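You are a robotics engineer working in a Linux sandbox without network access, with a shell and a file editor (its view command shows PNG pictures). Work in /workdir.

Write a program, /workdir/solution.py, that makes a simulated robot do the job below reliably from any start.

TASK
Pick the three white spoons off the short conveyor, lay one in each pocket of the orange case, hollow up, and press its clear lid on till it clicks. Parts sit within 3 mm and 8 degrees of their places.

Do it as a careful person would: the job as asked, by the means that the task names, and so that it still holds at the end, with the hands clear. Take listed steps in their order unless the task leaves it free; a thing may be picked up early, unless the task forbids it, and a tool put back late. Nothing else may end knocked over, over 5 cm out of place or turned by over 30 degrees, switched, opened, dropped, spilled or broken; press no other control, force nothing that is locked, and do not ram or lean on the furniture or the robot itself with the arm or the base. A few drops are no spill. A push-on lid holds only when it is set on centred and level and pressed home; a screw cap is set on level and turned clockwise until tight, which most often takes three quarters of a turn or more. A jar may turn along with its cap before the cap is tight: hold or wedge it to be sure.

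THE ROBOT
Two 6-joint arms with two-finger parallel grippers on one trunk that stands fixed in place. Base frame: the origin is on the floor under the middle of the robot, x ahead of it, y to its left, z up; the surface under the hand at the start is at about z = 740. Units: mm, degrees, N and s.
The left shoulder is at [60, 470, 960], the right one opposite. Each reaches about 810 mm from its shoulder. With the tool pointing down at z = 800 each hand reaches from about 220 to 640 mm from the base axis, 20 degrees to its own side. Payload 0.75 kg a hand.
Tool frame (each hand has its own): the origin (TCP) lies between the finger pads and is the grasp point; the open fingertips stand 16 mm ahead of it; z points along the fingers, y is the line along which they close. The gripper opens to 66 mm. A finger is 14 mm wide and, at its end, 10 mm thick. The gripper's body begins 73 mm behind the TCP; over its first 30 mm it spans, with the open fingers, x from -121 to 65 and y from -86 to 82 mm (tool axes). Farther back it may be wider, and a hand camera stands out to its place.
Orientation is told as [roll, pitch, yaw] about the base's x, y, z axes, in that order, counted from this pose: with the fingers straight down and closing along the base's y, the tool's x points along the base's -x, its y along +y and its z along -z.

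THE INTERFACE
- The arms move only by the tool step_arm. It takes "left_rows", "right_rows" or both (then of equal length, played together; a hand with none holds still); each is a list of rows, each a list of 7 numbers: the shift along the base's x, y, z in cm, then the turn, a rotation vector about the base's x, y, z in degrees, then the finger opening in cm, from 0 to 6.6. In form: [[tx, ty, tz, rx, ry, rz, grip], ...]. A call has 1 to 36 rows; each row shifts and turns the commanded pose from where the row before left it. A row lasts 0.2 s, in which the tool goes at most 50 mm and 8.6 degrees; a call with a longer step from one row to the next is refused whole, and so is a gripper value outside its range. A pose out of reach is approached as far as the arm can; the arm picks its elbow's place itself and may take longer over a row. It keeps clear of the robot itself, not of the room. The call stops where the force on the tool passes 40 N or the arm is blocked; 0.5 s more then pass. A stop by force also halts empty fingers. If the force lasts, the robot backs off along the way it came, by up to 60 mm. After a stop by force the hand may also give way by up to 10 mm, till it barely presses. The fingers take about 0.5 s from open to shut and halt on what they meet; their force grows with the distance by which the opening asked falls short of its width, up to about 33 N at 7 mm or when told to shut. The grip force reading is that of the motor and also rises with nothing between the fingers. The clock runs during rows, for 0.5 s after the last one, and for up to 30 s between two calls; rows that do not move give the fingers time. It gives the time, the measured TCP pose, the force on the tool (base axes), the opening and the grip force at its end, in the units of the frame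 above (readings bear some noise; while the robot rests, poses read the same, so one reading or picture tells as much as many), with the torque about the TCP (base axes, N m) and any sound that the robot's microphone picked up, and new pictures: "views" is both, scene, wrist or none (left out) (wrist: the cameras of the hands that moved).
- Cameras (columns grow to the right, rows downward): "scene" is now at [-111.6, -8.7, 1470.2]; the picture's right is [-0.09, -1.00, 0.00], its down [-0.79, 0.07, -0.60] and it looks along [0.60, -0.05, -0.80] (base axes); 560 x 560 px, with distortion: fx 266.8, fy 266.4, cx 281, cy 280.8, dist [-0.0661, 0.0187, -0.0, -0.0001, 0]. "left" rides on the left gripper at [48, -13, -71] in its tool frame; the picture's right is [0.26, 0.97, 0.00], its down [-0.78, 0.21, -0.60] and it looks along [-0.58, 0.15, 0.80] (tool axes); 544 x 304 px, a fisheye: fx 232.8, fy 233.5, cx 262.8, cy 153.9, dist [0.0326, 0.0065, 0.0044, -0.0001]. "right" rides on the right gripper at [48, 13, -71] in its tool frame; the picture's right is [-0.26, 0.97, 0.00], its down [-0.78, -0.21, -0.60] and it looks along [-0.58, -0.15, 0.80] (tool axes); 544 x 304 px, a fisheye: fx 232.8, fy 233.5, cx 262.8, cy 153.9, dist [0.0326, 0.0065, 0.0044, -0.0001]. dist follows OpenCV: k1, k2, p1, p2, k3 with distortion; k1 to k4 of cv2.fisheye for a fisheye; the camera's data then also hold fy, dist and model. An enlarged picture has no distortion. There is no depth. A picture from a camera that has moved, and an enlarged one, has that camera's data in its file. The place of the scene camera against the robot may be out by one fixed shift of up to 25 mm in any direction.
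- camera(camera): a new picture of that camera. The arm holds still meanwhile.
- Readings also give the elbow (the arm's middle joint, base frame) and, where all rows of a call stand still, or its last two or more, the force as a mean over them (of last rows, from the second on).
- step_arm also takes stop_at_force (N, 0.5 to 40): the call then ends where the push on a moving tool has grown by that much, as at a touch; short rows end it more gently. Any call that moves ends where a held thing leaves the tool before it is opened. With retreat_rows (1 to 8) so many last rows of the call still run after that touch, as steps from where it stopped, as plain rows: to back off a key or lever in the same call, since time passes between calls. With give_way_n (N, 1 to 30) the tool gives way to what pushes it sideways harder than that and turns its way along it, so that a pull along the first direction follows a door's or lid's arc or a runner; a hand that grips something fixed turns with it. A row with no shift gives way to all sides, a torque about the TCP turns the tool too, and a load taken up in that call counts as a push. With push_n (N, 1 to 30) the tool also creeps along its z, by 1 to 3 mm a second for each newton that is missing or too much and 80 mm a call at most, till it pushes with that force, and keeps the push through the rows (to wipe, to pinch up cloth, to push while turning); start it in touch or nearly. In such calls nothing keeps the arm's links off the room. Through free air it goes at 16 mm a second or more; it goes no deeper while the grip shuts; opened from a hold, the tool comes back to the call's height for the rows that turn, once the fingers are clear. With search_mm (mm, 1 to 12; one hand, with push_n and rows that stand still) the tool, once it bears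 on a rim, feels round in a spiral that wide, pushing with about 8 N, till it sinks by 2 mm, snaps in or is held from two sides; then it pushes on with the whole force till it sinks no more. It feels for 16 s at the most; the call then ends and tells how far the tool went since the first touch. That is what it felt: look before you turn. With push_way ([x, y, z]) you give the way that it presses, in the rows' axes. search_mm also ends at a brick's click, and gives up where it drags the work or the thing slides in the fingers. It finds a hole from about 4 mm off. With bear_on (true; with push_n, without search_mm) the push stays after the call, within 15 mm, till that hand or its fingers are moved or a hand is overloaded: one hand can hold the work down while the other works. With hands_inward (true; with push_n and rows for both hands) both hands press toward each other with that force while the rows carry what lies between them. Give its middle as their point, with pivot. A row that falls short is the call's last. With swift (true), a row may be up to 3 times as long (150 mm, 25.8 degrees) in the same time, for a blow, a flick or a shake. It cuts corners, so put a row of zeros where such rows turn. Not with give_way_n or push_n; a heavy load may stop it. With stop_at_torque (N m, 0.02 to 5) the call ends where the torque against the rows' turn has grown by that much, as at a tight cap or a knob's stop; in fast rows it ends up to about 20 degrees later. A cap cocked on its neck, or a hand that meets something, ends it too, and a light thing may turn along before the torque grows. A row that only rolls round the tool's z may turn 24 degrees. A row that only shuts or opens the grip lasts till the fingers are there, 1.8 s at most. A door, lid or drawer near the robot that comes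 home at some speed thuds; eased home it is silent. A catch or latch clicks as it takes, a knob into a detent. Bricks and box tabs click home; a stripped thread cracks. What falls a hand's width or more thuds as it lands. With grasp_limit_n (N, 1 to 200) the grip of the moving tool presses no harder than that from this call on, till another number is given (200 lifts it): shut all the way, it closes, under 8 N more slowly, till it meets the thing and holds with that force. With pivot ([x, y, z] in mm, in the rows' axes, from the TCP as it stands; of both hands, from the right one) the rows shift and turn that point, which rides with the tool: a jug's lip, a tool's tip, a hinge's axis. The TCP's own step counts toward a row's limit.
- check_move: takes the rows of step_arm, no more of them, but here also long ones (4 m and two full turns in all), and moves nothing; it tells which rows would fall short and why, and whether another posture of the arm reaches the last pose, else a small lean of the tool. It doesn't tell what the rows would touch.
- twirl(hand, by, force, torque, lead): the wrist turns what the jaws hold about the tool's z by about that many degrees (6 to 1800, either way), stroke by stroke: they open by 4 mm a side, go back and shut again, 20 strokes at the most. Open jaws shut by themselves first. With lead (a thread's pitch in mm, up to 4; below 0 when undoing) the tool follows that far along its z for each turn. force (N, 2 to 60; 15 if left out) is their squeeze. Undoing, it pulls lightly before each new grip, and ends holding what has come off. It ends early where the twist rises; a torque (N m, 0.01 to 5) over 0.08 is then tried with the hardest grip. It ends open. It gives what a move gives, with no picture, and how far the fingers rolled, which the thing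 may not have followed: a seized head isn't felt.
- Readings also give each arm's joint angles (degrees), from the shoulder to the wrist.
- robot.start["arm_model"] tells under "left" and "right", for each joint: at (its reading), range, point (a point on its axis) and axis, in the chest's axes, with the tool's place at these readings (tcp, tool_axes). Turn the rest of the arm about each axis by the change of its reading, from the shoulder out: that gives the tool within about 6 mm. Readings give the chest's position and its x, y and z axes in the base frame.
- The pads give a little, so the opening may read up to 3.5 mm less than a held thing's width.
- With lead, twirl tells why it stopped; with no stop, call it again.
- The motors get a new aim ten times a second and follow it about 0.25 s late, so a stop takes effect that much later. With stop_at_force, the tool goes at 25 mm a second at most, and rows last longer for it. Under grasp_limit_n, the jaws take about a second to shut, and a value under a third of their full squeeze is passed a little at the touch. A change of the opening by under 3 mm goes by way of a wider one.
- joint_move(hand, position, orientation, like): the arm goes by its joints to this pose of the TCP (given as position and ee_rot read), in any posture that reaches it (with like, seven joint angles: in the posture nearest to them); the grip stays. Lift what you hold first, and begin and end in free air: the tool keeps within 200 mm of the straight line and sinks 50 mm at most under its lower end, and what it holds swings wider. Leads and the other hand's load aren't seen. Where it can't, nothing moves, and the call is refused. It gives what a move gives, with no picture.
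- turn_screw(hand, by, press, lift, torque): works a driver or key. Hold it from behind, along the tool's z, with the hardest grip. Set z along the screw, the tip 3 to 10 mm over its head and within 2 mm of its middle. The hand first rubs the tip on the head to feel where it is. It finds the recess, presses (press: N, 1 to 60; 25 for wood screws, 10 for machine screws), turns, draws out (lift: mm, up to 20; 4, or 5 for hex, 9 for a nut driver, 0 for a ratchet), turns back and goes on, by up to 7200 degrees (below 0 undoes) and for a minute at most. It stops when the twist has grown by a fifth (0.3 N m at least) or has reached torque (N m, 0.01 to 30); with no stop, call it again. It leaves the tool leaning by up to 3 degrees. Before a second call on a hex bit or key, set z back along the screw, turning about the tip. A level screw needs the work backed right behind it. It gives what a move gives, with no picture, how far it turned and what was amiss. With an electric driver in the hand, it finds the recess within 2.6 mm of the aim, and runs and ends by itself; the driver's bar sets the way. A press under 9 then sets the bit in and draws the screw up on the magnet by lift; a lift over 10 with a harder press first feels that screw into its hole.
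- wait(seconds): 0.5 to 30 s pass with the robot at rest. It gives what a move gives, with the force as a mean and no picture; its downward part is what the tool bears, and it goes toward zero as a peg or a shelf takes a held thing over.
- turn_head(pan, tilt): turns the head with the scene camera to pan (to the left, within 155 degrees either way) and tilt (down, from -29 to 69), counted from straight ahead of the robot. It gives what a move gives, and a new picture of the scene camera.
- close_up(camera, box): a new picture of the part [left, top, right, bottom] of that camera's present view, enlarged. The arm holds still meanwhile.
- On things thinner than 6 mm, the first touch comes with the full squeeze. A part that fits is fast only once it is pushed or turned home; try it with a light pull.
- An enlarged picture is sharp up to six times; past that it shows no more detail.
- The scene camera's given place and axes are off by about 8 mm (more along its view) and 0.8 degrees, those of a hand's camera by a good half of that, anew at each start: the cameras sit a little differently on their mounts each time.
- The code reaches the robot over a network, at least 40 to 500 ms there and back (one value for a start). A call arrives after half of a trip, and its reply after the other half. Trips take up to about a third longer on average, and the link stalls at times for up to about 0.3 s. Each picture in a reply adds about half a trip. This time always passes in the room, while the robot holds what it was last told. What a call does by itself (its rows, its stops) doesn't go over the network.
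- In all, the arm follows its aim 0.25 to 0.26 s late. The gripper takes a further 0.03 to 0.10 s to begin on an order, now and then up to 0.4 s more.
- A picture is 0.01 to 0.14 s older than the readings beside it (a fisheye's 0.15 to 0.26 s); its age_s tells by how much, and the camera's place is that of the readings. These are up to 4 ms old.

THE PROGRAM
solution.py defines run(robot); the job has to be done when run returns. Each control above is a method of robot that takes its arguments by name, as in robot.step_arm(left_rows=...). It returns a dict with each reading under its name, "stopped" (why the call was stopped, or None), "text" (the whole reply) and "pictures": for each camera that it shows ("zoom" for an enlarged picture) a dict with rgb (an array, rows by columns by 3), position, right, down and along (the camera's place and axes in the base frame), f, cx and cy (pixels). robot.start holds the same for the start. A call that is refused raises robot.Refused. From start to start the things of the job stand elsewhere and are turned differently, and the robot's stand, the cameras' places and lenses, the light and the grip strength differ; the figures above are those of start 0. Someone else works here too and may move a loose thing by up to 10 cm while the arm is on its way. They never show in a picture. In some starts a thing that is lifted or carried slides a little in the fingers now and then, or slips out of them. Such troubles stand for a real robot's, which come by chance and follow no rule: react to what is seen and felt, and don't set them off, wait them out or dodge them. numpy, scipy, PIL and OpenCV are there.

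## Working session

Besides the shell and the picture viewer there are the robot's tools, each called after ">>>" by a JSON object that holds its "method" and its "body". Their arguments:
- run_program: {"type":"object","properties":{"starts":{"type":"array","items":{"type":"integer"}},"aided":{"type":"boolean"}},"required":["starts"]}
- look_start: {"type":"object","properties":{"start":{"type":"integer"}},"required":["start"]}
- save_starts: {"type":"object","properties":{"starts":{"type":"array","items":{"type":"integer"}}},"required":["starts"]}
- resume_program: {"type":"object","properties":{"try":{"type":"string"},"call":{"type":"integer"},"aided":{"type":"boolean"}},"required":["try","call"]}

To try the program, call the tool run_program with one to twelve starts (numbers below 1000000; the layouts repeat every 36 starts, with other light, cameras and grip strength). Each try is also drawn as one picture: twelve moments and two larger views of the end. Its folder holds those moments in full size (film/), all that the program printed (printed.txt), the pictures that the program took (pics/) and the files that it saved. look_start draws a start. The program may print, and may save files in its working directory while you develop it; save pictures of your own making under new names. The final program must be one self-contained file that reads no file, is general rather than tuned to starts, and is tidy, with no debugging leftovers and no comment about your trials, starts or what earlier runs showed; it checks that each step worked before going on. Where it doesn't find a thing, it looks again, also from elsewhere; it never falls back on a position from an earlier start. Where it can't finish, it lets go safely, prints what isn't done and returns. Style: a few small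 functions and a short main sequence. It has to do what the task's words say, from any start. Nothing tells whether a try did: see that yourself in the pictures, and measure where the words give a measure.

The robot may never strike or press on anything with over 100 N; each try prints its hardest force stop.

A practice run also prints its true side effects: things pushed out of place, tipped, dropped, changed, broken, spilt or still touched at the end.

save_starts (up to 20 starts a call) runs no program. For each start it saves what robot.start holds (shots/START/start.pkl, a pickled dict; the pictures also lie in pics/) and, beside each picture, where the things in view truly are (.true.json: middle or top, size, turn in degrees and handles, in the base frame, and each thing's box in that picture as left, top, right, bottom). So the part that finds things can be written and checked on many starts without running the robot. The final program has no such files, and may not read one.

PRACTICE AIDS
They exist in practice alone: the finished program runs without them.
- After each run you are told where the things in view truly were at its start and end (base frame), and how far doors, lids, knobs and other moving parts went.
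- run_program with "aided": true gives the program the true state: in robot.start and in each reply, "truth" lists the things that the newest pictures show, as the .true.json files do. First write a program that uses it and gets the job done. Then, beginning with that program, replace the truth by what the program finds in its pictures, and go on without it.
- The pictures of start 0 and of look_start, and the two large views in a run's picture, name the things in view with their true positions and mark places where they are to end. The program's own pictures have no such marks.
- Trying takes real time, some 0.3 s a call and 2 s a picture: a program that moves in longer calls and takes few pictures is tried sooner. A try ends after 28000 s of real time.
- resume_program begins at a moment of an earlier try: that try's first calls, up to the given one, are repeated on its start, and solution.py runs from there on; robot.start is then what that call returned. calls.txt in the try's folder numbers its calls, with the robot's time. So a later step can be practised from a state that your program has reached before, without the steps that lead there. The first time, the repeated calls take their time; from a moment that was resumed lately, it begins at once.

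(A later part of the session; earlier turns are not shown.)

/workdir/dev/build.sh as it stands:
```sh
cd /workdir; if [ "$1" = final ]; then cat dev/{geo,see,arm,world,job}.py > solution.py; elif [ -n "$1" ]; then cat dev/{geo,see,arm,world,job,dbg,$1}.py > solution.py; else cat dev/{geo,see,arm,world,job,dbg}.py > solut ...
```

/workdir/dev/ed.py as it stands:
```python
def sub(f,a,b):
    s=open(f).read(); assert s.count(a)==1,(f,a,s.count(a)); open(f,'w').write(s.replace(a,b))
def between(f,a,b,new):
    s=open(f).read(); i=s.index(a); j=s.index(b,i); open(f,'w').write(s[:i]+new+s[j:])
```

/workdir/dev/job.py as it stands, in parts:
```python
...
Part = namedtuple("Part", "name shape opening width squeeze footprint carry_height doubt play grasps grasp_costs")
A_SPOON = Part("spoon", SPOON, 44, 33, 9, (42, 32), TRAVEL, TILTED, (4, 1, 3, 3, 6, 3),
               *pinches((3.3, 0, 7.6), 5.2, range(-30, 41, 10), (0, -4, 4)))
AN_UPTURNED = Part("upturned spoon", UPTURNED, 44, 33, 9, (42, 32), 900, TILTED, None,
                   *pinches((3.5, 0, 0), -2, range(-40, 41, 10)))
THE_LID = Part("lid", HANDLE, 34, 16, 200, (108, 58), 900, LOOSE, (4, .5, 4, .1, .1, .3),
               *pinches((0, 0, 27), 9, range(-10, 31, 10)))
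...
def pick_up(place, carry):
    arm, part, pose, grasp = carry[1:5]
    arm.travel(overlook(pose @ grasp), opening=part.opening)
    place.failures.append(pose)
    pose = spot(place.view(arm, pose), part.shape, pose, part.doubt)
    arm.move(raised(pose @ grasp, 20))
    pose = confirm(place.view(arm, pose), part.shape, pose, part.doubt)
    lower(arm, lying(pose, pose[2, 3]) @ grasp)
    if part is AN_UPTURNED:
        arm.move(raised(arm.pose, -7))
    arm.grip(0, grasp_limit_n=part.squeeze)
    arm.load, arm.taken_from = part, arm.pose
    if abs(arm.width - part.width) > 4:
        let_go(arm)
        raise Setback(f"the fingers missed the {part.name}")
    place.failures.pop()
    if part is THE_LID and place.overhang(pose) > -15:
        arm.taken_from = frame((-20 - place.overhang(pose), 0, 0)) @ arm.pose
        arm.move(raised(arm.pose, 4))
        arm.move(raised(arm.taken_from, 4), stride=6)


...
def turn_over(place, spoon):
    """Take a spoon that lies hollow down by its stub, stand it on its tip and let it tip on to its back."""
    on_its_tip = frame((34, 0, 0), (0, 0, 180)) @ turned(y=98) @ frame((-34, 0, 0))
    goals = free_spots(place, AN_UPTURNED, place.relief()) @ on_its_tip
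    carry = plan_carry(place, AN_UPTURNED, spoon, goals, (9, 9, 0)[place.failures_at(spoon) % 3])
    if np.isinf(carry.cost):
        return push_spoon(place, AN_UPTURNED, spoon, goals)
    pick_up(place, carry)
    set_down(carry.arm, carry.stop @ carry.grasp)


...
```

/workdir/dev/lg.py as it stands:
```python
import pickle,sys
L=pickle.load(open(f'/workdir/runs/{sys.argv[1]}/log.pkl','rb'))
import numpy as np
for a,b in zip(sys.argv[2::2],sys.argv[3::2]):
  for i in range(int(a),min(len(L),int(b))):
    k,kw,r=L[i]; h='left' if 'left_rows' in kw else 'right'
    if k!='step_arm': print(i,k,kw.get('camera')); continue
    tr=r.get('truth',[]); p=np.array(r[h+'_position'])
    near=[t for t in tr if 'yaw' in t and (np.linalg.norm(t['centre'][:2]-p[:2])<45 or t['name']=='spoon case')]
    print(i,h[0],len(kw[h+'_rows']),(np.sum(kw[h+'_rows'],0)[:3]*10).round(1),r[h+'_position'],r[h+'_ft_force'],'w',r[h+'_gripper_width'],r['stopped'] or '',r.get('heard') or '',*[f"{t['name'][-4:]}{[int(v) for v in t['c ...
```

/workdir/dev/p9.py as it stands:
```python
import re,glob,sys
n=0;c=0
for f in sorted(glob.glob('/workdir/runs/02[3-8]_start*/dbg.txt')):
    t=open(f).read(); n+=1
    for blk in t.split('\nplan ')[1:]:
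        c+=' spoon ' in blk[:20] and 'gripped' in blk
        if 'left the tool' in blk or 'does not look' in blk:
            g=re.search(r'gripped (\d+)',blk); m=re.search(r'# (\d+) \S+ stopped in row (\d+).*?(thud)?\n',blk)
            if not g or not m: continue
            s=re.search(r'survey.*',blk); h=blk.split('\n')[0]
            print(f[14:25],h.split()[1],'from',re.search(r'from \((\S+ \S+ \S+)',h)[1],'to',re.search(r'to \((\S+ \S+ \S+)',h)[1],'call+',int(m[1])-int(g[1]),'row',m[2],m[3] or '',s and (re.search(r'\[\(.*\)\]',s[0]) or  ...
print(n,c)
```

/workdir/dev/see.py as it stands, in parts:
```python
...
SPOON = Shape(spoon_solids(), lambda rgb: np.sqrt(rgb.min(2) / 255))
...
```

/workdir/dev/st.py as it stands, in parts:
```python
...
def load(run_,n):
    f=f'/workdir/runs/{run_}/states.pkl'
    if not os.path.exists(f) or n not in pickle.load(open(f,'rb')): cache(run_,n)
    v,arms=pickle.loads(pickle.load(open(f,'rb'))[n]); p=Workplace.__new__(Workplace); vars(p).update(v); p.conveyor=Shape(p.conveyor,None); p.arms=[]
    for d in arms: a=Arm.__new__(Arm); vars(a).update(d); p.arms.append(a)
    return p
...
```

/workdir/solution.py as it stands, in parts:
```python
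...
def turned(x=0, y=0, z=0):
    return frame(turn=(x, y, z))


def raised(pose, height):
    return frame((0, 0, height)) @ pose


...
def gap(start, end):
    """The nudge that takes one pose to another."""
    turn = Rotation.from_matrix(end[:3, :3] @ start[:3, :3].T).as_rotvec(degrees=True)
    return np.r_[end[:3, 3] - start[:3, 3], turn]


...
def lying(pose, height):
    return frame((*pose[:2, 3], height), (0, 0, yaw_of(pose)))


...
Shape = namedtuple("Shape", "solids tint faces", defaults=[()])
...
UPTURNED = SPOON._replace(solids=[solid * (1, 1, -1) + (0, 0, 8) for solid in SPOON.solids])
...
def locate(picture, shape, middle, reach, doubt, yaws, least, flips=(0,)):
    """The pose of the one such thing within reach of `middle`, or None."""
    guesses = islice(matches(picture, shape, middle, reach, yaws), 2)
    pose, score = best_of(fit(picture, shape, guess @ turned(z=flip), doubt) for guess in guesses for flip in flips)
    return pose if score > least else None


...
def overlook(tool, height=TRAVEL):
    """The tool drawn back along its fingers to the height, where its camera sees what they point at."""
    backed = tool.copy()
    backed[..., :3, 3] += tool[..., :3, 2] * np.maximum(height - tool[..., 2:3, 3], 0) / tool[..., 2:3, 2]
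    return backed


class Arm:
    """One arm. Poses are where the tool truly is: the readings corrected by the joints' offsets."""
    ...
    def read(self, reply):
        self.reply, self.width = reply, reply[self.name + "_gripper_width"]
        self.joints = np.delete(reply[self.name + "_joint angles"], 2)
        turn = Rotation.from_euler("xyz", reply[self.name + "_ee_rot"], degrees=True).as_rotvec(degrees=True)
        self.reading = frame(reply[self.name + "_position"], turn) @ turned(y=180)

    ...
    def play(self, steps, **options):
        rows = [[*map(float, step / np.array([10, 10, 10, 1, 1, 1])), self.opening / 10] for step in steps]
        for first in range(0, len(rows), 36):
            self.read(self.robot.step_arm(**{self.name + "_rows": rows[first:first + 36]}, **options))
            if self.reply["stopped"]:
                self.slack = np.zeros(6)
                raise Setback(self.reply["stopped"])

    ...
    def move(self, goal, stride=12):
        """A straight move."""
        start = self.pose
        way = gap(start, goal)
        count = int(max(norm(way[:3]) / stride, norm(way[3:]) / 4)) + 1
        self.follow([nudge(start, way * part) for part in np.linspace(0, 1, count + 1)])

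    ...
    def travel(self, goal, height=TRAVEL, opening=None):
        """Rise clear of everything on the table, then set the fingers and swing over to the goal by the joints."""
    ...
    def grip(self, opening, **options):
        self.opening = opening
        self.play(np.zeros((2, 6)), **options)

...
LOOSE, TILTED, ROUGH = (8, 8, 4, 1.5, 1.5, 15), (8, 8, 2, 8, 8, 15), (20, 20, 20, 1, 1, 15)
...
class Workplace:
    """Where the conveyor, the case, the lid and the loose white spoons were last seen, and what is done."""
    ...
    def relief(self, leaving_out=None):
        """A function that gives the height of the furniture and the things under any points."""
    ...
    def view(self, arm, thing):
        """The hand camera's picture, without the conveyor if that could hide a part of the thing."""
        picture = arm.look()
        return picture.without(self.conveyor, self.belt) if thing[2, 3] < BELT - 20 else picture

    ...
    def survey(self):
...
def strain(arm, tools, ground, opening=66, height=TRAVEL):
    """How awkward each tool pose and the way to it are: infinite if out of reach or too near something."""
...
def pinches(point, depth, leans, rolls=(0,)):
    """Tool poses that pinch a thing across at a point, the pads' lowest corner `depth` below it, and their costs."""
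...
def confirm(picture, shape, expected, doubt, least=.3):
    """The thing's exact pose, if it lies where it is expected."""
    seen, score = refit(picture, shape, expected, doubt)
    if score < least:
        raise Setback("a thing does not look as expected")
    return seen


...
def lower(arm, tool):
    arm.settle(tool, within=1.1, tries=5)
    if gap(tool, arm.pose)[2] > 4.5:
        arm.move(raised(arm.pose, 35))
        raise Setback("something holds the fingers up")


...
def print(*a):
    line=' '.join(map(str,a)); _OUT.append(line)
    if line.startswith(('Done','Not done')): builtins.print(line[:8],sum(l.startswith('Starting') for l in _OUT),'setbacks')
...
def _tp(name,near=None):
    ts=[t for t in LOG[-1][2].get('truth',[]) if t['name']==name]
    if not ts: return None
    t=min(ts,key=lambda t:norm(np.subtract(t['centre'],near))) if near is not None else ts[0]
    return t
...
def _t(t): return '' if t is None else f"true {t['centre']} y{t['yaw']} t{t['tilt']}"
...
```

```bash
cd /workdir; cat > dev/b.sh <<'E'
for d in /workdir/runs/$1*; do echo == $d; grep -v "settle\|calibrated" $d/dbg.txt | sed 's/case (.*) lid ([^)]*)//; s/; the commanded.*//' | cut -c1-220; done
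E
bash dev/b.sh 034
```

```text
== /workdir/runs/034_start77
survey 42 100.1  [(546, 186, 810, 133), (549, -138, 810, -78), (540, -33, 810, 174)] set() tilts []
REHEARSE
plan 42 spoon left cost 2.4 from (546.2 186.5 809.9 y132.8 r0.0 p0.0) lean -0 roll 0 to (527.9 175.0 810.0 y30.0 r0.0 p0.0) None
    44 long spoon (551.9 190.3 809.3 y130.9 r0.0 p0.0) d [ 5.7  3.8 -0.5 -1.9] 0.76 true [555.0, 189.0, 814.0] y131.0 t0
    46 long spoon (552.2 190.3 809.6 y130.8 r-0.6 p0.9) d [ 0.2 -0.1  0.2 -0.1] 0.78 true [555.0, 189.0, 814.0] y131.0 t0
    gripped 49 32.8 8.1
survey 61 170.5  [(549, -138, 810, -79), (522, 172, 810, 29), (540, -33, 810, 174)] set() tilts []
REHEARSE
plan 61 spoon left cost 0.3 from (522.2 171.9 809.9 y29.3 r0.0 p0.0) lean 30 roll 0 to (548.9 115.0 844.9 y-0.0 r0.0 p-75.0) 3
    63 long spoon (527.3 175.4 809.3 y29.4 r0.0 p0.0) d [ 5.1  3.6 -0.5  0.1] 0.91 true [530.0, 174.0, 814.0] y30.0 t0
    65 long spoon (527.4 175.3 809.0 y29.6 r-0.8 p1.0) d [ 0.1 -0.2 -0.3  0.2] 0.81 true [530.0, 174.0, 814.0] y30.0 t0
    gripped 67 32.9 8.0
survey 78 238.7  [(549, -138, 810, -78), (540, -33, 810, 174), (510, 114, 810, -44)] set() UPTURNED (509.9 113.8 810.3 y-44.1 r0.0 p0.0) tilts [((517.0, 114.0, 814.0), 180)]
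REHEARSE
plan 78 spoon right cost 5.4 from (540.2 -32.7 810.0 y174.2 r0.0 p0.0) lean 30 roll 0 to (503.9 -35.0 810.0 y-90.0 r0.0 p0.0) None
    81 long spoon (544.3 -33.7 809.9 y175.1 r0.0 p0.0) d [ 4.1 -1.  -0.1  0.9] 0.74 true [548.0, -35.0, 814.0] y175.0 t0
    83 long spoon (544.5 -33.4 809.7 y175.2 r-1.6 p0.6) d [ 0.2  0.3 -0.2  0. ] 0.77 true [548.0, -35.0, 814.0] y175.0 t0
    gripped 86 32.8 8.5
survey 99 311.7  [(549, -138, 810, -79), (499, -35, 810, -91), (510, 114, 810, -44)] set() UPTURNED (509.8 113.8 810.3 y-44.3 r0.0 p0.0) tilts [((517.0, 114.0, 814.0), 180)]
REHEARSE
plan 99 spoon left cost 2.2 from (498.7 -34.6 810.0 y-91.4 r0.0 p-0.0) lean 40 roll 0 to (560.9 190.0 844.9 y-0.0 r0.0 p-75.0) 13
    101 long spoon (502.1 -35.9 809.7 y-90.7 r0.0 p-0.0) d [ 3.4 -1.3 -0.2  0.7] 0.80 true [505.0, -37.0, 814.0] y-91.0 t0
    103 long spoon (502.3 -36.2 809.7 y-90.8 r-0.1 p-0.1) d [ 0.2 -0.3 -0.1 -0.1] 0.77 true [505.0, -37.0, 814.0] y-91.0 t0
    gripped 106 33.0 8.1
  # 107 358.4 stopped in row 4 (left hand): the held thing left the tool
Starting the step again: stopped in row 4 (left hand): the held thing left the tool
survey 113 366.1  [(549, -138, 810, -79), (500, -37, 810, -80), (510, 114, 810, -44)] set() UPTURNED (509.8 113.8 810.3 y-44.3 r0.0 p0.0) tilts [((517.0, 114.0, 814.0), 180)]
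plan 113 upturned spoon left cost 1.1 from (509.8 113.8 810.3 y-44.3 r0.0 p0.0) lean -30 roll 0 to (557.2 190.0 843.7 y-0.0 r0.0 p-82.0) 13
    115 long spoon (514.5 115.5 810.0 y-43.7 r0.0 p0.0) d [ 4.7  1.6 -0.3  0.6] 0.71 true [517.0, 114.0, 814.0] y-44.0 t180
    117 long spoon (514.7 115.1 810.0 y-43.8 r0.2 p-1.0) d [ 0.2 -0.4  0.  -0.1] 0.76 true [517.0, 114.0, 814.0] y-44.0 t180
Starting the step again: the fingers missed the upturned spoon
survey 128 424.7  [(500, -37, 810, -80), (549, -138, 810, -79), (526, 105, 810, -40)] set() UPTURNED (526.5 104.7 810.2 y-39.5 r0.0 p0.0) tilts [((534.0, 105.0, 814.0), 180)]
plan 128 upturned spoon left cost 2.1 from (526.5 104.7 810.2 y-39.5 r0.0 p0.0) lean -30 roll 0 to (557.2 190.0 843.7 y-0.0 r0.0 p-82.0) 47
    130 long spoon (531.6 106.1 810.6 y-39.6 r0.0 p0.0) d [ 5.1  1.4  0.4 -0. ] 0.78 true [534.0, 105.0, 814.0] y-40.0 t180
    132 long spoon (532.0 106.3 810.4 y-39.9 r0.1 p-1.0) d [ 0.3  0.2 -0.2 -0.3] 0.72 true [534.0, 105.0, 814.0] y-40.0 t180
    gripped 139 31.0 8.7
survey 152 505.0  [(500, -37, 810, -80), (549, -138, 810, -78), (531, 103, 810, -36)] set() UPTURNED (530.7 102.7 810.3 y-36.4 r0.0 p0.0) tilts [((539.0, 103.0, 814.0), 180)]
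plan 152 upturned spoon left cost 1.0 from (530.7 102.7 810.3 y-36.4 r0.0 p0.0) lean -30 roll 0 to (557.2 190.0 843.7 y-0.0 r0.0 p-82.0) 95
    154 long spoon (535.8 104.3 810.2 y-35.9 r0.0 p0.0) d [ 5.1  1.6 -0.1  0.5] 0.71 true [539.0, 103.0, 814.0] y-36.0 t180
    156 long spoon (536.1 104.1 810.1 y-36.0 r0.2 p-0.8) d [ 0.3 -0.2 -0.1 -0.2] 0.73 true [539.0, 103.0, 814.0] y-36.0 t180
    gripped 162 31.0 8.3
  # 163 553.9 stopped in row 4 (left hand): the held thing left the tool
Starting the step again: stopped in row 4 (left hand): the held thing left the tool
survey 169 560.8  [(549, -138, 810, -79), (500, -37, 810, -80), (538, 103, 810, -31)] set() UPTURNED (538.2 102.7 810.3 y-31.1 r0.0 p0.0) tilts [((547.0, 103.0, 814.0), 180)]
plan 169 upturned spoon left cost 1.1 from (538.2 102.7 810.3 y-31.1 r0.0 p0.0) lean -30 roll 0 to (557.2 190.0 843.7 y-0.0 r0.0 p-82.0) 83
    171 long spoon (544.0 104.9 810.1 y-30.9 r0.0 p0.0) d [ 5.8  2.2 -0.2  0.2] 0.76 true [547.0, 103.0, 814.0] y-31.0 t180
    173 long spoon (544.2 104.5 809.9 y-31.1 r0.2 p-0.8) d [ 0.1 -0.3 -0.3 -0.2] 0.72 true [547.0, 103.0, 814.0] y-31.0 t180
Starting the step again: the fingers missed the upturned spoon
survey 184 615.9  [(549, -138, 810, -78), (500, -37, 810, -89), (570, 91, 810, -29)] set() UPTURNED (570.5 91.0 810.3 y-29.1 r0.0 p0.0) tilts [((580.0, 92.0, 814.0), 180)]
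plan 184 upturned spoon left cost 6.1 from (570.5 91.0 810.3 y-29.1 r0.0 p0.0) lean -30 roll 0 to (557.2 190.0 843.7 y-0.0 r0.0 p-82.0) 32
    186 long spoon (577.4 92.8 810.1 y-29.0 r0.0 p0.0) d [ 6.9  1.8 -0.2  0.1] 0.76 true [580.0, 92.0, 814.0] y-29.0 t180
    188 long spoon (578.1 92.4 810.0 y-29.1 r0.3 p-1.0) d [ 0.6 -0.4 -0.1 -0.1] 0.72 true [580.0, 92.0, 814.0] y-29.0 t180
Starting the step again: the fingers missed the upturned spoon
survey 201 675.2  [(549, -138, 810, -79), (500, -37, 810, -89), (571, 88, 810, -29)] set() UPTURNED (570.9 88.3 810.3 y-29.0 r0.0 p0.0) tilts [((580.0, 89.0, 814.0), 180)]
plan 201 upturned spoon left cost 2.1 from (570.9 88.3 810.3 y-29.0 r0.0 p0.0) lean -30 roll 0 to (557.2 190.0 843.7 y-0.0 r0.0 p-82.0) 100
    203 long spoon (577.4 90.0 810.1 y-28.9 r0.0 p0.0) d [ 6.5  1.7 -0.1  0. ] 0.76 true [580.0, 89.0, 814.0] y-29.0 t180
    205 long spoon (577.9 90.1 810.1 y-28.9 r0.1 p-1.0) d [0.5 0.1 0.  0.1] 0.73 true [580.0, 89.0, 814.0] y-29.0 t180
    gripped 209 29.0 8.2
  # 210 722.4 stopped in row 4 (left hand): the held thing left the tool
Starting the step again: stopped in row 4 (left hand): the held thing left the tool
survey 216 730.0  [(549, -138, 810, -79), (500, -37, 810, -89), (579, 83, 810, -31)] set() UPTURNED (578.5 82.9 810.4 y-30.8 r0.0 p0.0) tilts [((588.0, 84.0, 814.0), 180)]
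plan 216 upturned spoon left cost 6.3 from (578.5 82.9 810.4 y-30.8 r0.0 p0.0) lean -30 roll 0 to (569.2 190.0 843.7 y-0.0 r0.0 p-82.0) 214
    218 long spoon (586.0 84.4 810.0 y-30.9 r0.0 p0.0) d [ 7.5  1.6 -0.3 -0.1] 0.75 true [588.0, 84.0, 814.0] y-31.0 t180
    220 long spoon (586.1 84.7 809.9 y-31.2 r0.4 p-1.0) d [ 0.   0.2 -0.1 -0.2] 0.68 true [588.0, 84.0, 814.0] y-31.0 t180
Starting the step again: the fingers missed the upturned spoon
survey 234 789.2  [(549, -138, 810, -79), (500, -37, 810, -89), (593, 72, 810, -34)] set() UPTURNED (592.6 72.0 810.0 y-33.9 r0.0 p0.0) tilts [((604.0, 73.0, 814.0), 170)]
plan 234 upturned spoon left cost 1.7 from (592.6 72.0 810.0 y-33.9 r0.0 p0.0) lean -30 roll 0 to (569.2 190.0 843.7 y-0.0 r0.0 p-82.0) 43
    236 long spoon (601.3 73.3 809.1 y-33.2 r0.0 p0.0) d [ 8.7  1.2 -0.9  0.7] 0.77 true [604.0, 73.0, 814.0] y-33.0 t170
    238 long spoon (601.5 73.8 809.4 y-33.2 r-4.7 p-9.0) d [0.3 0.5 0.3 0.3] 0.73 true [604.0, 73.0, 814.0] y-33.0 t170
Starting the step again: the fingers missed the upturned spoon
survey 252 851.7  [(549, -138, 810, -78), (500, -37, 810, -89)] set() tilts [((605.0, 71.0, 813.0), 170)]
Done turning
== /workdir/runs/034_start82
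survey 44 104.4  [(484, -8, 810, 168), (506, -112, 810, 87), (498, 260, 810, -31)] set() tilts []
REHEARSE
plan 44 spoon left cost 2.2 from (498.1 260.5 809.9 y-31.4 r0.0 p0.0) lean -0 roll 0 to (492.4 190.0 810.0 y15.0 r0.0 p0.0) None
    46 long spoon (498.9 260.3 810.7 y-31.9 r0.0 p0.0) d [ 0.8 -0.1  0.8 -0.4] 0.92 true [504.0, 257.0, 814.0] y-32.0 t0
    48 long spoon (499.0 260.6 810.6 y-31.9 r-0.5 p-0.3) d [ 0.1  0.3 -0.1 -0. ] 0.90 true [504.0, 257.0, 814.0] y-32.0 t0
    gripped 50 33.3 7.3
survey 61 163.3  [(484, -8, 810, 168), (506, -112, 810, 87), (493, 192, 809, 13)] set() tilts []
survey 64 163.3  [(484, -8, 810, 168), (506, -112, 810, 87), (492, 191, 810, 13)] set() tilts []
Done turning
```

```bash
cd /workdir; cat > dev/res.py <<'E'
"""res.py RUN N [exp]: solution.py that goes on from survey N of RUN (practice only)"""
import sys,pickle,base64,subprocess,zlib
run_,n=sys.argv[1],int(sys.argv[2]); d=f'/workdir/runs/{run_}'
L=pickle.load(open(d+'/log.pkl','rb')); st=pickle.load(open(d+'/states.pkl','rb'))[n]
head={k:v for k,v in L[1][2]['pictures']['scene'].items() if k!='rgb'}
blob=base64.b64encode(zlib.compress(pickle.dumps((st,head)))).decode()
src=''.join(open(f'/workdir/dev/{k}.py').read() for k in ['geo','see','arm','world','job','dbg']+sys.argv[3:])
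src+=f'''
import base64,zlib
def _init(p,robot):
    st,p.head=pickle.loads(zlib.decompress(base64.b64decode("{blob}"))); v,arms=pickle.loads(st)
    vars(p).update(v); p.conveyor=Shape(p.conveyor,None); p.robot=robot; p.arms=[]; p.sightings=[]; r=robot.wait(seconds=.5)
    robot.start={{'pictures':{{k:{{'rgb':np.zeros(s)}} for k,s in (('scene',(560,560)),('left',(304,544)),('right',(304,544)))}}}}
    for d in arms: a=Arm.__new__(Arm); vars(a).update(d); a.robot=robot; a.load=None; a.read(r); p.arms.append(a)
Workplace.__init__=_init
'''
open('/workdir/solution.py','w').write(src)
E
cat > dev/x1.py <<'E'
def advance(place):
    arm=place.arms[0]; place.survey(); pose=place.upturned[0]
    #       x, corner height, lean, squeeze, press
    tests=[(3.5,2,0,9,7),(3.5,2,0,3,7),(3.5,2,-10,9,7),(-26,1,0,3,0),(-26,1,-30,3,0),(-26,2,-30,3,6),(-5,4,0,3,0),(-5,4,-30,3,0),(-26,1,0,9,0),(3.5,2,0,9,7),(3.5,2,-20,9,7),(3.5,2,0,30,7)]
    for x,h,lean,sq,pr in tests:
        g=pinches((x,0,0),-h,(lean,))[0]; c=strain(arm,pose@g,place.relief(place.upturned[0])); c=np.where(np.isfinite(c),c,9)+[0,.5]; g=g[c.argmin()]
        try:
            arm.travel(overlook(pose@g),opening=44)
            pose=locate(place.view(arm,pose),UPTURNED,pose[:3,3],50,TILTED,range(0,360,10),.4,(0,180)); pose=lying(pose,pose[2,3])
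            g=pinches((x,0,0),-h,(lean,))[0]; c=strain(arm,pose@g,place.relief(place.upturned[0])); c=np.where(np.isfinite(c),c,9)+[0,.5]; g=g[c.argmin()]
            arm.travel(raised(pose@g,20),height=0); pose=confirm(place.view(arm,pose),UPTURNED,pose,TILTED); pose=lying(pose,pose[2,3])
            lower(arm,pose@g)
            if pr: arm.move(raised(arm.pose,-pr))
            z0=gap(pose@g,arm.pose)[:3]; f0=arm.reply['left_ft_force']; t0=_t(_tp('long spoon',pose[:3,3]))
            arm.grip(0,grasp_limit_n=sq); w=arm.width; z1=gap(pose@g,arm.pose)[:3]
            print('TEST',(x,h,lean,sq,pr),c.round(1),z0,f0,z1,'w',w,t0,'->',_t(_tp('long spoon',pose[:3,3])))
            if w>3:
                arm.move(raised(pose@g,8)); arm.play(np.zeros((10,6))); print('   LIFTED',arm.width,_t(_tp('long spoon',pose[:3,3])))
                arm.move(raised(pose@g,1))
        except Setback as e: print('   FAIL',(x,h,lean,sq,pr),e)
        arm.grip(44); arm.move(raised(arm.pose,30))
    return True
E
python3 dev/res.py 034_start77 113 x1; sed -n 112,116p runs/034_start77/calls.txt | cut -c1-150
```

```text
112 366.3 s close_up
113 370.0 s close_up
114 404.8 s step_arm
115 404.9 s close_up
116 406.6 s step_arm
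```

>>> {"method": "resume_program", "body": {"try": "034_start77", "call": 113, "aided": true}}

```text
start 77: the program ran to its end; ended at 604 s after 151 calls; force stops 0; side effects: none; picture: runs/035_start77/film.png
truly, at the start (base frame, mm): spoon case middle [382.0, 71.0, 750.0], turned 103.0 degrees; long spoon middle [555.0, 189.0, 814.0], turned 131.0 degrees; long spoon middle [548.0, -35.0, 814.0], turned 175.0 degrees; long spoon middle [556.0, -141.0, 814.0], turned -78.0 degrees; case lid middle [368.0, -174.0, 757.0], turned -91.0 degrees; long scorched spoon middle [550.0, -250.0, 814.0], turned -160.0 degrees; long scorched spoon middle [555.0, 45.0, 814.0], turned 38.0 degrees
truly, at the end (base frame, mm): spoon case middle [382.0, 71.0, 750.0], turned 103.0 degrees; long spoon middle [581.0, 113.0, 814.0], turned 5.0 degrees; long spoon middle [508.0, -40.0, 814.0], turned -85.0 degrees; long spoon middle [556.0, -141.0, 814.0], turned -78.0 degrees; case lid middle [368.0, -174.0, 757.0], turned -91.0 degrees; long scorched spoon middle [555.0, 45.0, 814.0], turned 38.0 degrees; long scorched spoon middle [550.0, -250.0, 814.0], turned -160.0 degrees
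truly, parts that move: door lever turns from 0 (shut) to 40 (open) degrees: -0 at the start, -0 to -0 on the way, -0 at the end
Done: th 0 setbacks
```

```bash
cd /workdir; d=$(ls -d runs/* | tail -1); echo $d; grep "TEST\|LIFTED\|FAIL" $d/dbg.txt | cut -c1-260
```

```text
runs/035_start77
TEST (3.5, 2, 0, 9, 7) [0.5 1. ] [ 1.4 -3.2 -1.4] [2.4, -1.8, 2.3] [ 1.4 -1.8 -1.7] w 32.9 true [521.0, 115.0, 814.0] y1.0 t180 -> true [522.0, 114.0, 814.0] y-5.0 t179
   LIFTED 32.5 true [518.0, 116.0, 818.0] y-4.0 t179
TEST (3.5, 2, 0, 3, 7) [0.5 1. ] [ 2.6 -1.2 -1.5] [1.7, -1.6, 6.2] [ 2.9  1.  -1.8] w 33.4 true [521.0, 117.0, 814.0] y-5.0 t180 -> true [521.0, 118.0, 814.0] y-4.0 t180
   LIFTED 33.4 true [516.0, 115.0, 819.0] y-5.0 t180
TEST (3.5, 2, -10, 9, 7) [0.  9.5] [ 3.6 -1.2 -1.4] [0.7, -0.2, 3.1] [ 3.6 -0.2 -1.2] w 31.6 true [519.0, 117.0, 814.0] y-4.0 t180 -> true [519.0, 117.0, 814.0] y-4.0 t180
   FAIL (3.5, 2, -10, 9, 7) stopped in row 2 (left hand): the held thing left the tool; the commanded pose is now the measured one
TEST (-26, 1, 0, 3, 0) [0.  0.5] [0.2 0.6 0.1] [1.1, -0.6, 2.6] [ 0.   2.7 -0.6] w 26.2 true [516.0, 117.0, 814.0] y-5.0 t180 -> true [516.0, 117.0, 814.0] y-5.0 t180
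   LIFTED 13.4 true [516.0, 116.0, 815.0] y-3.0 t180
TEST (-26, 1, -30, 3, 0) [0.  9.5] [-0.6  0.1  0.1] [-5.2, 6.6, 2.1] [-0.8 -1.2  0.3] w 13.3 true [519.0, 114.0, 814.0] y-3.0 t180 -> true [519.0, 114.0, 814.0] y0.0 t180
   LIFTED 13.3 true [520.0, 114.0, 821.0] y-1.0 t179
TEST (-26, 2, -30, 3, 6) [0.  9.5] [ 1.8 -1.  -1.6] [-0.5, -1.2, 4.1] [ 1.9  0.5 -1.9] w 38.6 true [522.0, 114.0, 814.0] y-1.0 t180 -> true [522.0, 114.0, 814.0] y-1.0 t180
   LIFTED 0.2 true [578.0, 113.0, 814.0] y0.0 t180
   FAIL (-5, 4, 0, 3, 0) something holds the fingers up
TEST (-5, 4, -30, 3, 0) [0.1 9.5] [ 0.1  0.5 -0.1] [-8.3, 6.9, 1.8] [ 2.7 -0.9  1.6] w 12.2 true [578.0, 113.0, 814.0] y0.0 t180 -> true [578.0, 112.0, 814.0] y1.0 t180
   FAIL (-5, 4, -30, 3, 0) stopped in row 2 (left hand): the held thing left the tool; the commanded pose is now the measured one
   FAIL (-26, 1, 0, 9, 0) something holds the fingers up
   FAIL (3.5, 2, 0, 9, 7) something holds the fingers up
TEST (3.5, 2, -20, 9, 7) [0.1 9.5] [ 0.4 -1.  -1.9] [-8.9, 7.7, 6.0] [ 2.   0.1 -1.7] w 30.9 true [576.0, 113.0, 814.0] y0.0 t180 -> true [581.0, 113.0, 814.0] y5.0 t179
   FAIL (3.5, 2, -20, 9, 7) stopped in row 2 (left hand): the held thing left the tool; the commanded pose is now the measured one
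   FAIL (3.5, 2, 0, 30, 7) something holds the fingers up
```

```bash
cd /workdir; python3 - <<'E'
import pickle
L=pickle.load(open('runs/035_start77/log.pkl','rb'))
pt=None
for i,(k,kw,r) in enumerate(L):
    if k=='step_arm':
        if 'grasp_limit_n' in kw: 
            print(i,kw['grasp_limit_n'],round(r['time_s']-pt[0],2),pt[1],r['left_gripper_width'],r['left_gripper_force'],'next',round(L[i+1][2]['time_s']-r['time_s'],2),L[i+1][2]['left_gripper_width'],L[i+1][2]['left_gripper_force'])
        pt=(r['time_s'],r['left_gripper_width'])
E
grep -n -B4 "something holds" runs/035_start77/dbg.txt | cut -c1-200
```

```text
16 9 1.6 43.9 32.9 8.3 next 1.0 32.5 8.5
30 3 1.8 43.7 33.4 1.8 next 1.0 33.4 1.8
47 9 1.8 44.4 31.6 7.4 next 1.2 16.9 0.1
57 3 5.8 43.8 26.2 2.0 next 1.5 13.4 3.0
69 3 3.6 44.2 13.3 2.4 next 1.0 13.3 2.7
84 3 5.8 44.5 38.6 2.1 next 1.8 18.7 0.0
105 3 3.2 44.3 12.2 3.8 next 1.2 0.0 9.7
138 9 1.8 44.3 30.9 8.7 next 1.1 15.0 0.1
25-TEST (-26, 2, -30, 3, 6) [0.  9.5] [ 1.8 -1.  -1.6] [-0.5, -1.2, 4.1] [ 1.9  0.5 -1.9] w 38.6 true [522.0, 114.0, 814.0] y-1.0 t180 -> true [522.0, 114.0, 814.0] y-1.0 t180
26-   LIFTED 0.2 true [578.0, 113.0, 814.0] y0.0 t180
27-    94 long spoon (577.4 113.3 809.7 y0.3 r-1.5 p-3.3) d [ 2.6 -0.8 -0.2 -0.1] 0.78 true [578.0, 113.0, 814.0] y0.0 t180
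28-      settle 96 2 [-22.1  14.4   9.2   0.2   0.5   0.2] [-3.1, 1.4, -1.4]
29:   FAIL (-5, 4, 0, 3, 0) something holds the fingers up
--
33-  # 106 550.4 stopped in row 2 (left hand): the held thing left the tool; the commanded pose is now the  
34-   FAIL (-5, 4, -30, 3, 0) stopped in row 2 (left hand): the held thing left the tool; the commanded pose is now the measured one
35-    113 long spoon (568.2 113.9 809.9 y0.6 r-4.0 p-8.6) d [-9.7  1.3 -1.2  0.8] 0.45 true [576.0, 113.0, 814.0] y0.0 t180
36-      settle 115 2 [ 3.  -1.4 17.6 -0.6 -0.6 -0.3] [-2.6, 2.2, 2.7]
37:   FAIL (-26, 1, 0, 9, 0) something holds the fingers up
38-    122 long spoon (575.8 112.4 810.0 y0.2 r0.6 p-0.8) d [ 0.5 -1.1  0.1 -0.1] 0.73 true [576.0, 113.0, 814.0] y0.0 t180
39-      settle 124 2 [-22.2  15.2  15.2  -0.8  -0.9   0. ] [-9.0, 6.1, 4.3]
40:   FAIL (3.5, 2, 0, 9, 7) something holds the fingers up
--
44-  # 139 588.9 stopped in row 2 (left hand): the held thing left the tool; the commanded pose is now the  
45-   FAIL (3.5, 2, -20, 9, 7) stopped in row 2 (left hand): the held thing left the tool; the commanded pose is now the measured one
46-    146 long spoon (581.4 112.5 809.6 y5.4 r1.0 p-0.8) d [ 0.8 -0.2 -0.3  0.2] 0.74 true [581.0, 113.0, 814.0] y5.0 t180
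47-      settle 148 2 [-26.4  18.2  17.1  -0.5  -0.8  -0.1] [-6.3, 4.3, 1.1]
48:   FAIL (3.5, 2, 0, 30, 7) something holds the fingers up
```

```bash
cd /workdir/dev; python3 - <<'E'
from ed import *
between('job.py','AN_UPTURNED = Part(','THE_LID = Part','''AN_UPTURNED = Part("upturned spoon", UPTURNED, 30, 13, 3, (42, 32), 900, TILTED, None,
                   *pinches((-26, 0, 4), 2.2, range(-40, 41, 10)))
''')
sub('job.py','''    if part is AN_UPTURNED:
        arm.move(raised(arm.pose, -7))
''','')
sub('job.py','turned(y=98)','turned(y=100)')
E
cd ..; python3 dev/res.py 034_start77 113; cat >> solution.py <<'E'
def fill_a_pocket(place):
    print('Done turning'); raise SystemExit
def draw_case_out(place): fill_a_pocket(place)
_run2=run
def run(robot):
    try: _run2(robot)
    except SystemExit: pass
E
```

```text
(no output)
```

>>> {"method": "resume_program", "body": {"try": "034_start77", "call": 113, "aided": true}}

```text
start 77: the program ran to its end; ended at 447 s after 24 calls; force stops 0; side effects: none; picture: runs/036_start77/film.png
truly, at the start (base frame, mm): spoon case middle [382.0, 71.0, 750.0], turned 103.0 degrees; long spoon middle [555.0, 189.0, 814.0], turned 131.0 degrees; long spoon middle [548.0, -35.0, 814.0], turned 175.0 degrees; long spoon middle [556.0, -141.0, 814.0], turned -78.0 degrees; case lid middle [368.0, -174.0, 757.0], turned -91.0 degrees; long scorched spoon middle [550.0, -250.0, 814.0], turned -160.0 degrees; long scorched spoon middle [555.0, 45.0, 814.0], turned 38.0 degrees
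truly, at the end (base frame, mm): spoon case middle [382.0, 71.0, 750.0], turned 103.0 degrees; long spoon middle [510.0, 188.0, 814.0], turned -3.0 degrees; long spoon middle [508.0, -40.0, 814.0], turned -85.0 degrees; long spoon middle [556.0, -141.0, 814.0], turned -78.0 degrees; case lid middle [368.0, -174.0, 757.0], turned -91.0 degrees; long scorched spoon middle [550.0, -250.0, 814.0], turned -160.0 degrees; door lever middle [722.0, 611.0, 1021.0], turned to -0.0 degrees (shut 0.0, open 40.0)
truly, parts that move: door lever turns from 0 (shut) to 40 (open) degrees: -0 at the start, -0 to -0 on the way, -0 at the end
Done tur 0 setbacks
```

```bash
cd /workdir; bash dev/b.sh 036; python3 dev/lg.py 036_start77 8 30 | cut -c1-200
```

```text
== /workdir/runs/036_start77
survey 5 372.9  [(549, -138, 810, -77), (502, -38, 810, -86), (513, 114, 810, 1)] set() UPTURNED (512.7 114.0 810.5 y0.9 r0.0 p0.0) tilts [((521.0, 115.0, 814.0), 180)]
plan 5 upturned spoon left cost 0.4 from (512.7 114.0 810.5 y0.9 r0.0 p0.0) lean 30 roll 0 to (544.0 190.0 843.5 y-0.0 r0.0 p-80.0) 34
    7 long spoon (518.4 116.2 810.3 y1.2 r0.0 p0.0) d [ 5.7  2.2 -0.2  0.2] 0.84 true [521.0, 115.0, 814.0] y1.0 t180
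    9 long spoon (518.0 116.1 809.9 y1.3 r0.3 p-0.3) d [-0.4 -0.1 -0.4  0.1] 0.91 true [521.0, 115.0, 814.0] y1.0 t180
    gripped 13 13.9 2.6
survey 24 443.4  [(549, -138, 810, -78), (502, -38, 810, -86), (503, 186, 810, -4)] set() tilts []
Done turning
8 l 4 [35.9 -0.4 -7.1] [485.4, 110.6, 850.4] [-6.2, 5.7, 1.3] w 30.1   case[382, 71, 750] 103 t0 poon[521, 115, 814] 1 t180
9 close_up left
10 l 3 [  0.3   1.7 -22.3] [489.4, 109.3, 833.4] [-0.4, -0.8, 3.1] w 30.1   case[382, 71, 750] 103 t0 poon[521, 115, 814] 1 t180
11 l 2 [-4.4 -1.5 -3.6] [488.3, 110.8, 829.5] [1.3, -1.1, 1.9] w 30.1   case[382, 71, 750] 103 t0 poon[521, 115, 814] 1 t180
12 l 2 [ 0.1 -0.7  1.7] [486.9, 112.1, 828.6] [-3.8, 5.3, 2.5] w 30.1   case[382, 71, 750] 103 t0 poon[521, 115, 814] 1 t180
13 l 2 [0. 0. 0.] [486.2, 110.5, 828.7] [-1.0, 1.3, 1.5] w 13.9   case[382, 71, 750] 103 t0 poon[521, 115, 815] 2 t179
14 l 7 [ 1.5 -1.4 84.2] [486.3, 110.9, 895.0] [-0.1, 0.6, -5.6] w 13.9   case[382, 71, 750] 103 t0 poon[521, 115, 881] 3 t179
15 l 36 [39.9 85.7 -0.4] [527.6, 189.7, 901.8] [6.2, -5.7, -4.1] w 13.9   case[382, 71, 750] 103 t0 poon[546, 206, 876] 86 t91
16 l 8 [-6.2 -4.9  0.6] [521.1, 185.2, 904.3] [4.5, -7.0, -4.1] w 13.9   case[382, 71, 750] 103 t0 poon[543, 188, 876] 5 t84
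17 l 3 [ -3.4   4.  -33.1] [518.0, 187.9, 882.1] [1.0, -0.8, 2.1] w 13.9   case[382, 71, 750] 103 t0 poon[541, 188, 856] -8 t81
18 l 2 [ -0.4  -4.  -10.4] [517.6, 189.0, 869.6] [-1.6, 1.1, 2.9] w 13.9   case[382, 71, 750] 103 t0 poon[541, 189, 843] -6 t81
19 l 2 [0. 0. 0.] [517.5, 188.8, 869.4] [-0.1, 1.2, 1.1] w 29.6   case[382, 71, 750] 103 t0 poon[510, 188, 814] -3 t0
20 l 4 [ 1.  -1.7 46.4] [517.9, 188.4, 903.1] [-0.6, 0.1, -4.8] w 29.6   case[382, 71, 750] 103 t0 poon[510, 188, 814] -3 t0
21 l 27 [-184.8  314.1   93.3] [336.9, 496.7, 1011.9] [6.0, -0.6, 1.7] w 65.6   case[382, 71, 750] 103 t0
22 close_up scene
23 close_up scene
24 close_up scene
```

```bash
cd /workdir; python3 dev/p9.py | cut -c1-200; cd dev; python3 - <<'E'
from ed import *
sub('job.py','A_SPOON = Part("spoon", SPOON, 44, 33, 9,','A_SPOON = Part("spoon", SPOON, 44, 33, 3,')
E
cd ..; bash dev/build.sh
```

```text
026_start57 spoon from 533.9 -63.9 810.0 to 404.0 71.6 754.1 call+ 1 row 4  [(534, -63, 810)]
026_start57 spoon from 539.4 -159.0 809.9 to 404.0 71.7 754.1 call+ 1 row 4  [(538, -159, 810)]
027_start50 spoon from 492.9 -123.1 810.0 to 306.0 -5.0 740.0 call+ 1 row 5  [(467, -121, 810), (538, -10, 810)]
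027_start50 lid from 346.7 -168.6 740.0 to 330.0 -20.0 740.0 call+ 1 row 11  (317.3 -167.8 740.0
027_start50 lid from 317.3 -167.8 740.0 to 330.0 -35.0 740.0 call+ 1 row 12  
027_start51 spoon from 472.7 159.8 810.0 to 334.9 66.4 754.1 call+ 1 row 5  [(470, 167, 810)]
027_start55 lid from 320.8 -126.2 740.0 to 327.7 90.1 755.0 call+ 1 row 12  (315.1 -124.0 740.0
027_start61 spoon from 490.9 -27.6 809.9 to 345.7 81.9 754.1 call+ 2 row 20 thud [(342, 89, 754)]
028_start50 spoon from 460.6 25.6 810.0 to 356.2 72.2 754.0 call+ 2 row 7  [(458, -1, 810)]
028_start65 spoon from 321.5 225.0 754.1 to 352.2 338.6 754.0 call+ 12 row 2  [(464, -9, 810), (336, 225, 754), (301, 227, 754)]
028_start65 spoon from 375.1 196.9 754.1 to 341.6 309.3 753.9 call+ 1 row 9  [(464, -9, 810), (362, 202, 754), (460, 133, 810)]
028_start65 spoon from 361.6 201.8 753.9 to 343.1 307.2 753.9 call+ 1 row 8  [(464, -9, 810), (460, 133, 810), (352, 209, 754)]
028_start72 lid from 391.9 -154.3 740.0 to 371.1 71.9 755.1 call+ 1 row 8  (394.6 -154.3 740.0
42 180
1116 solution.py
```

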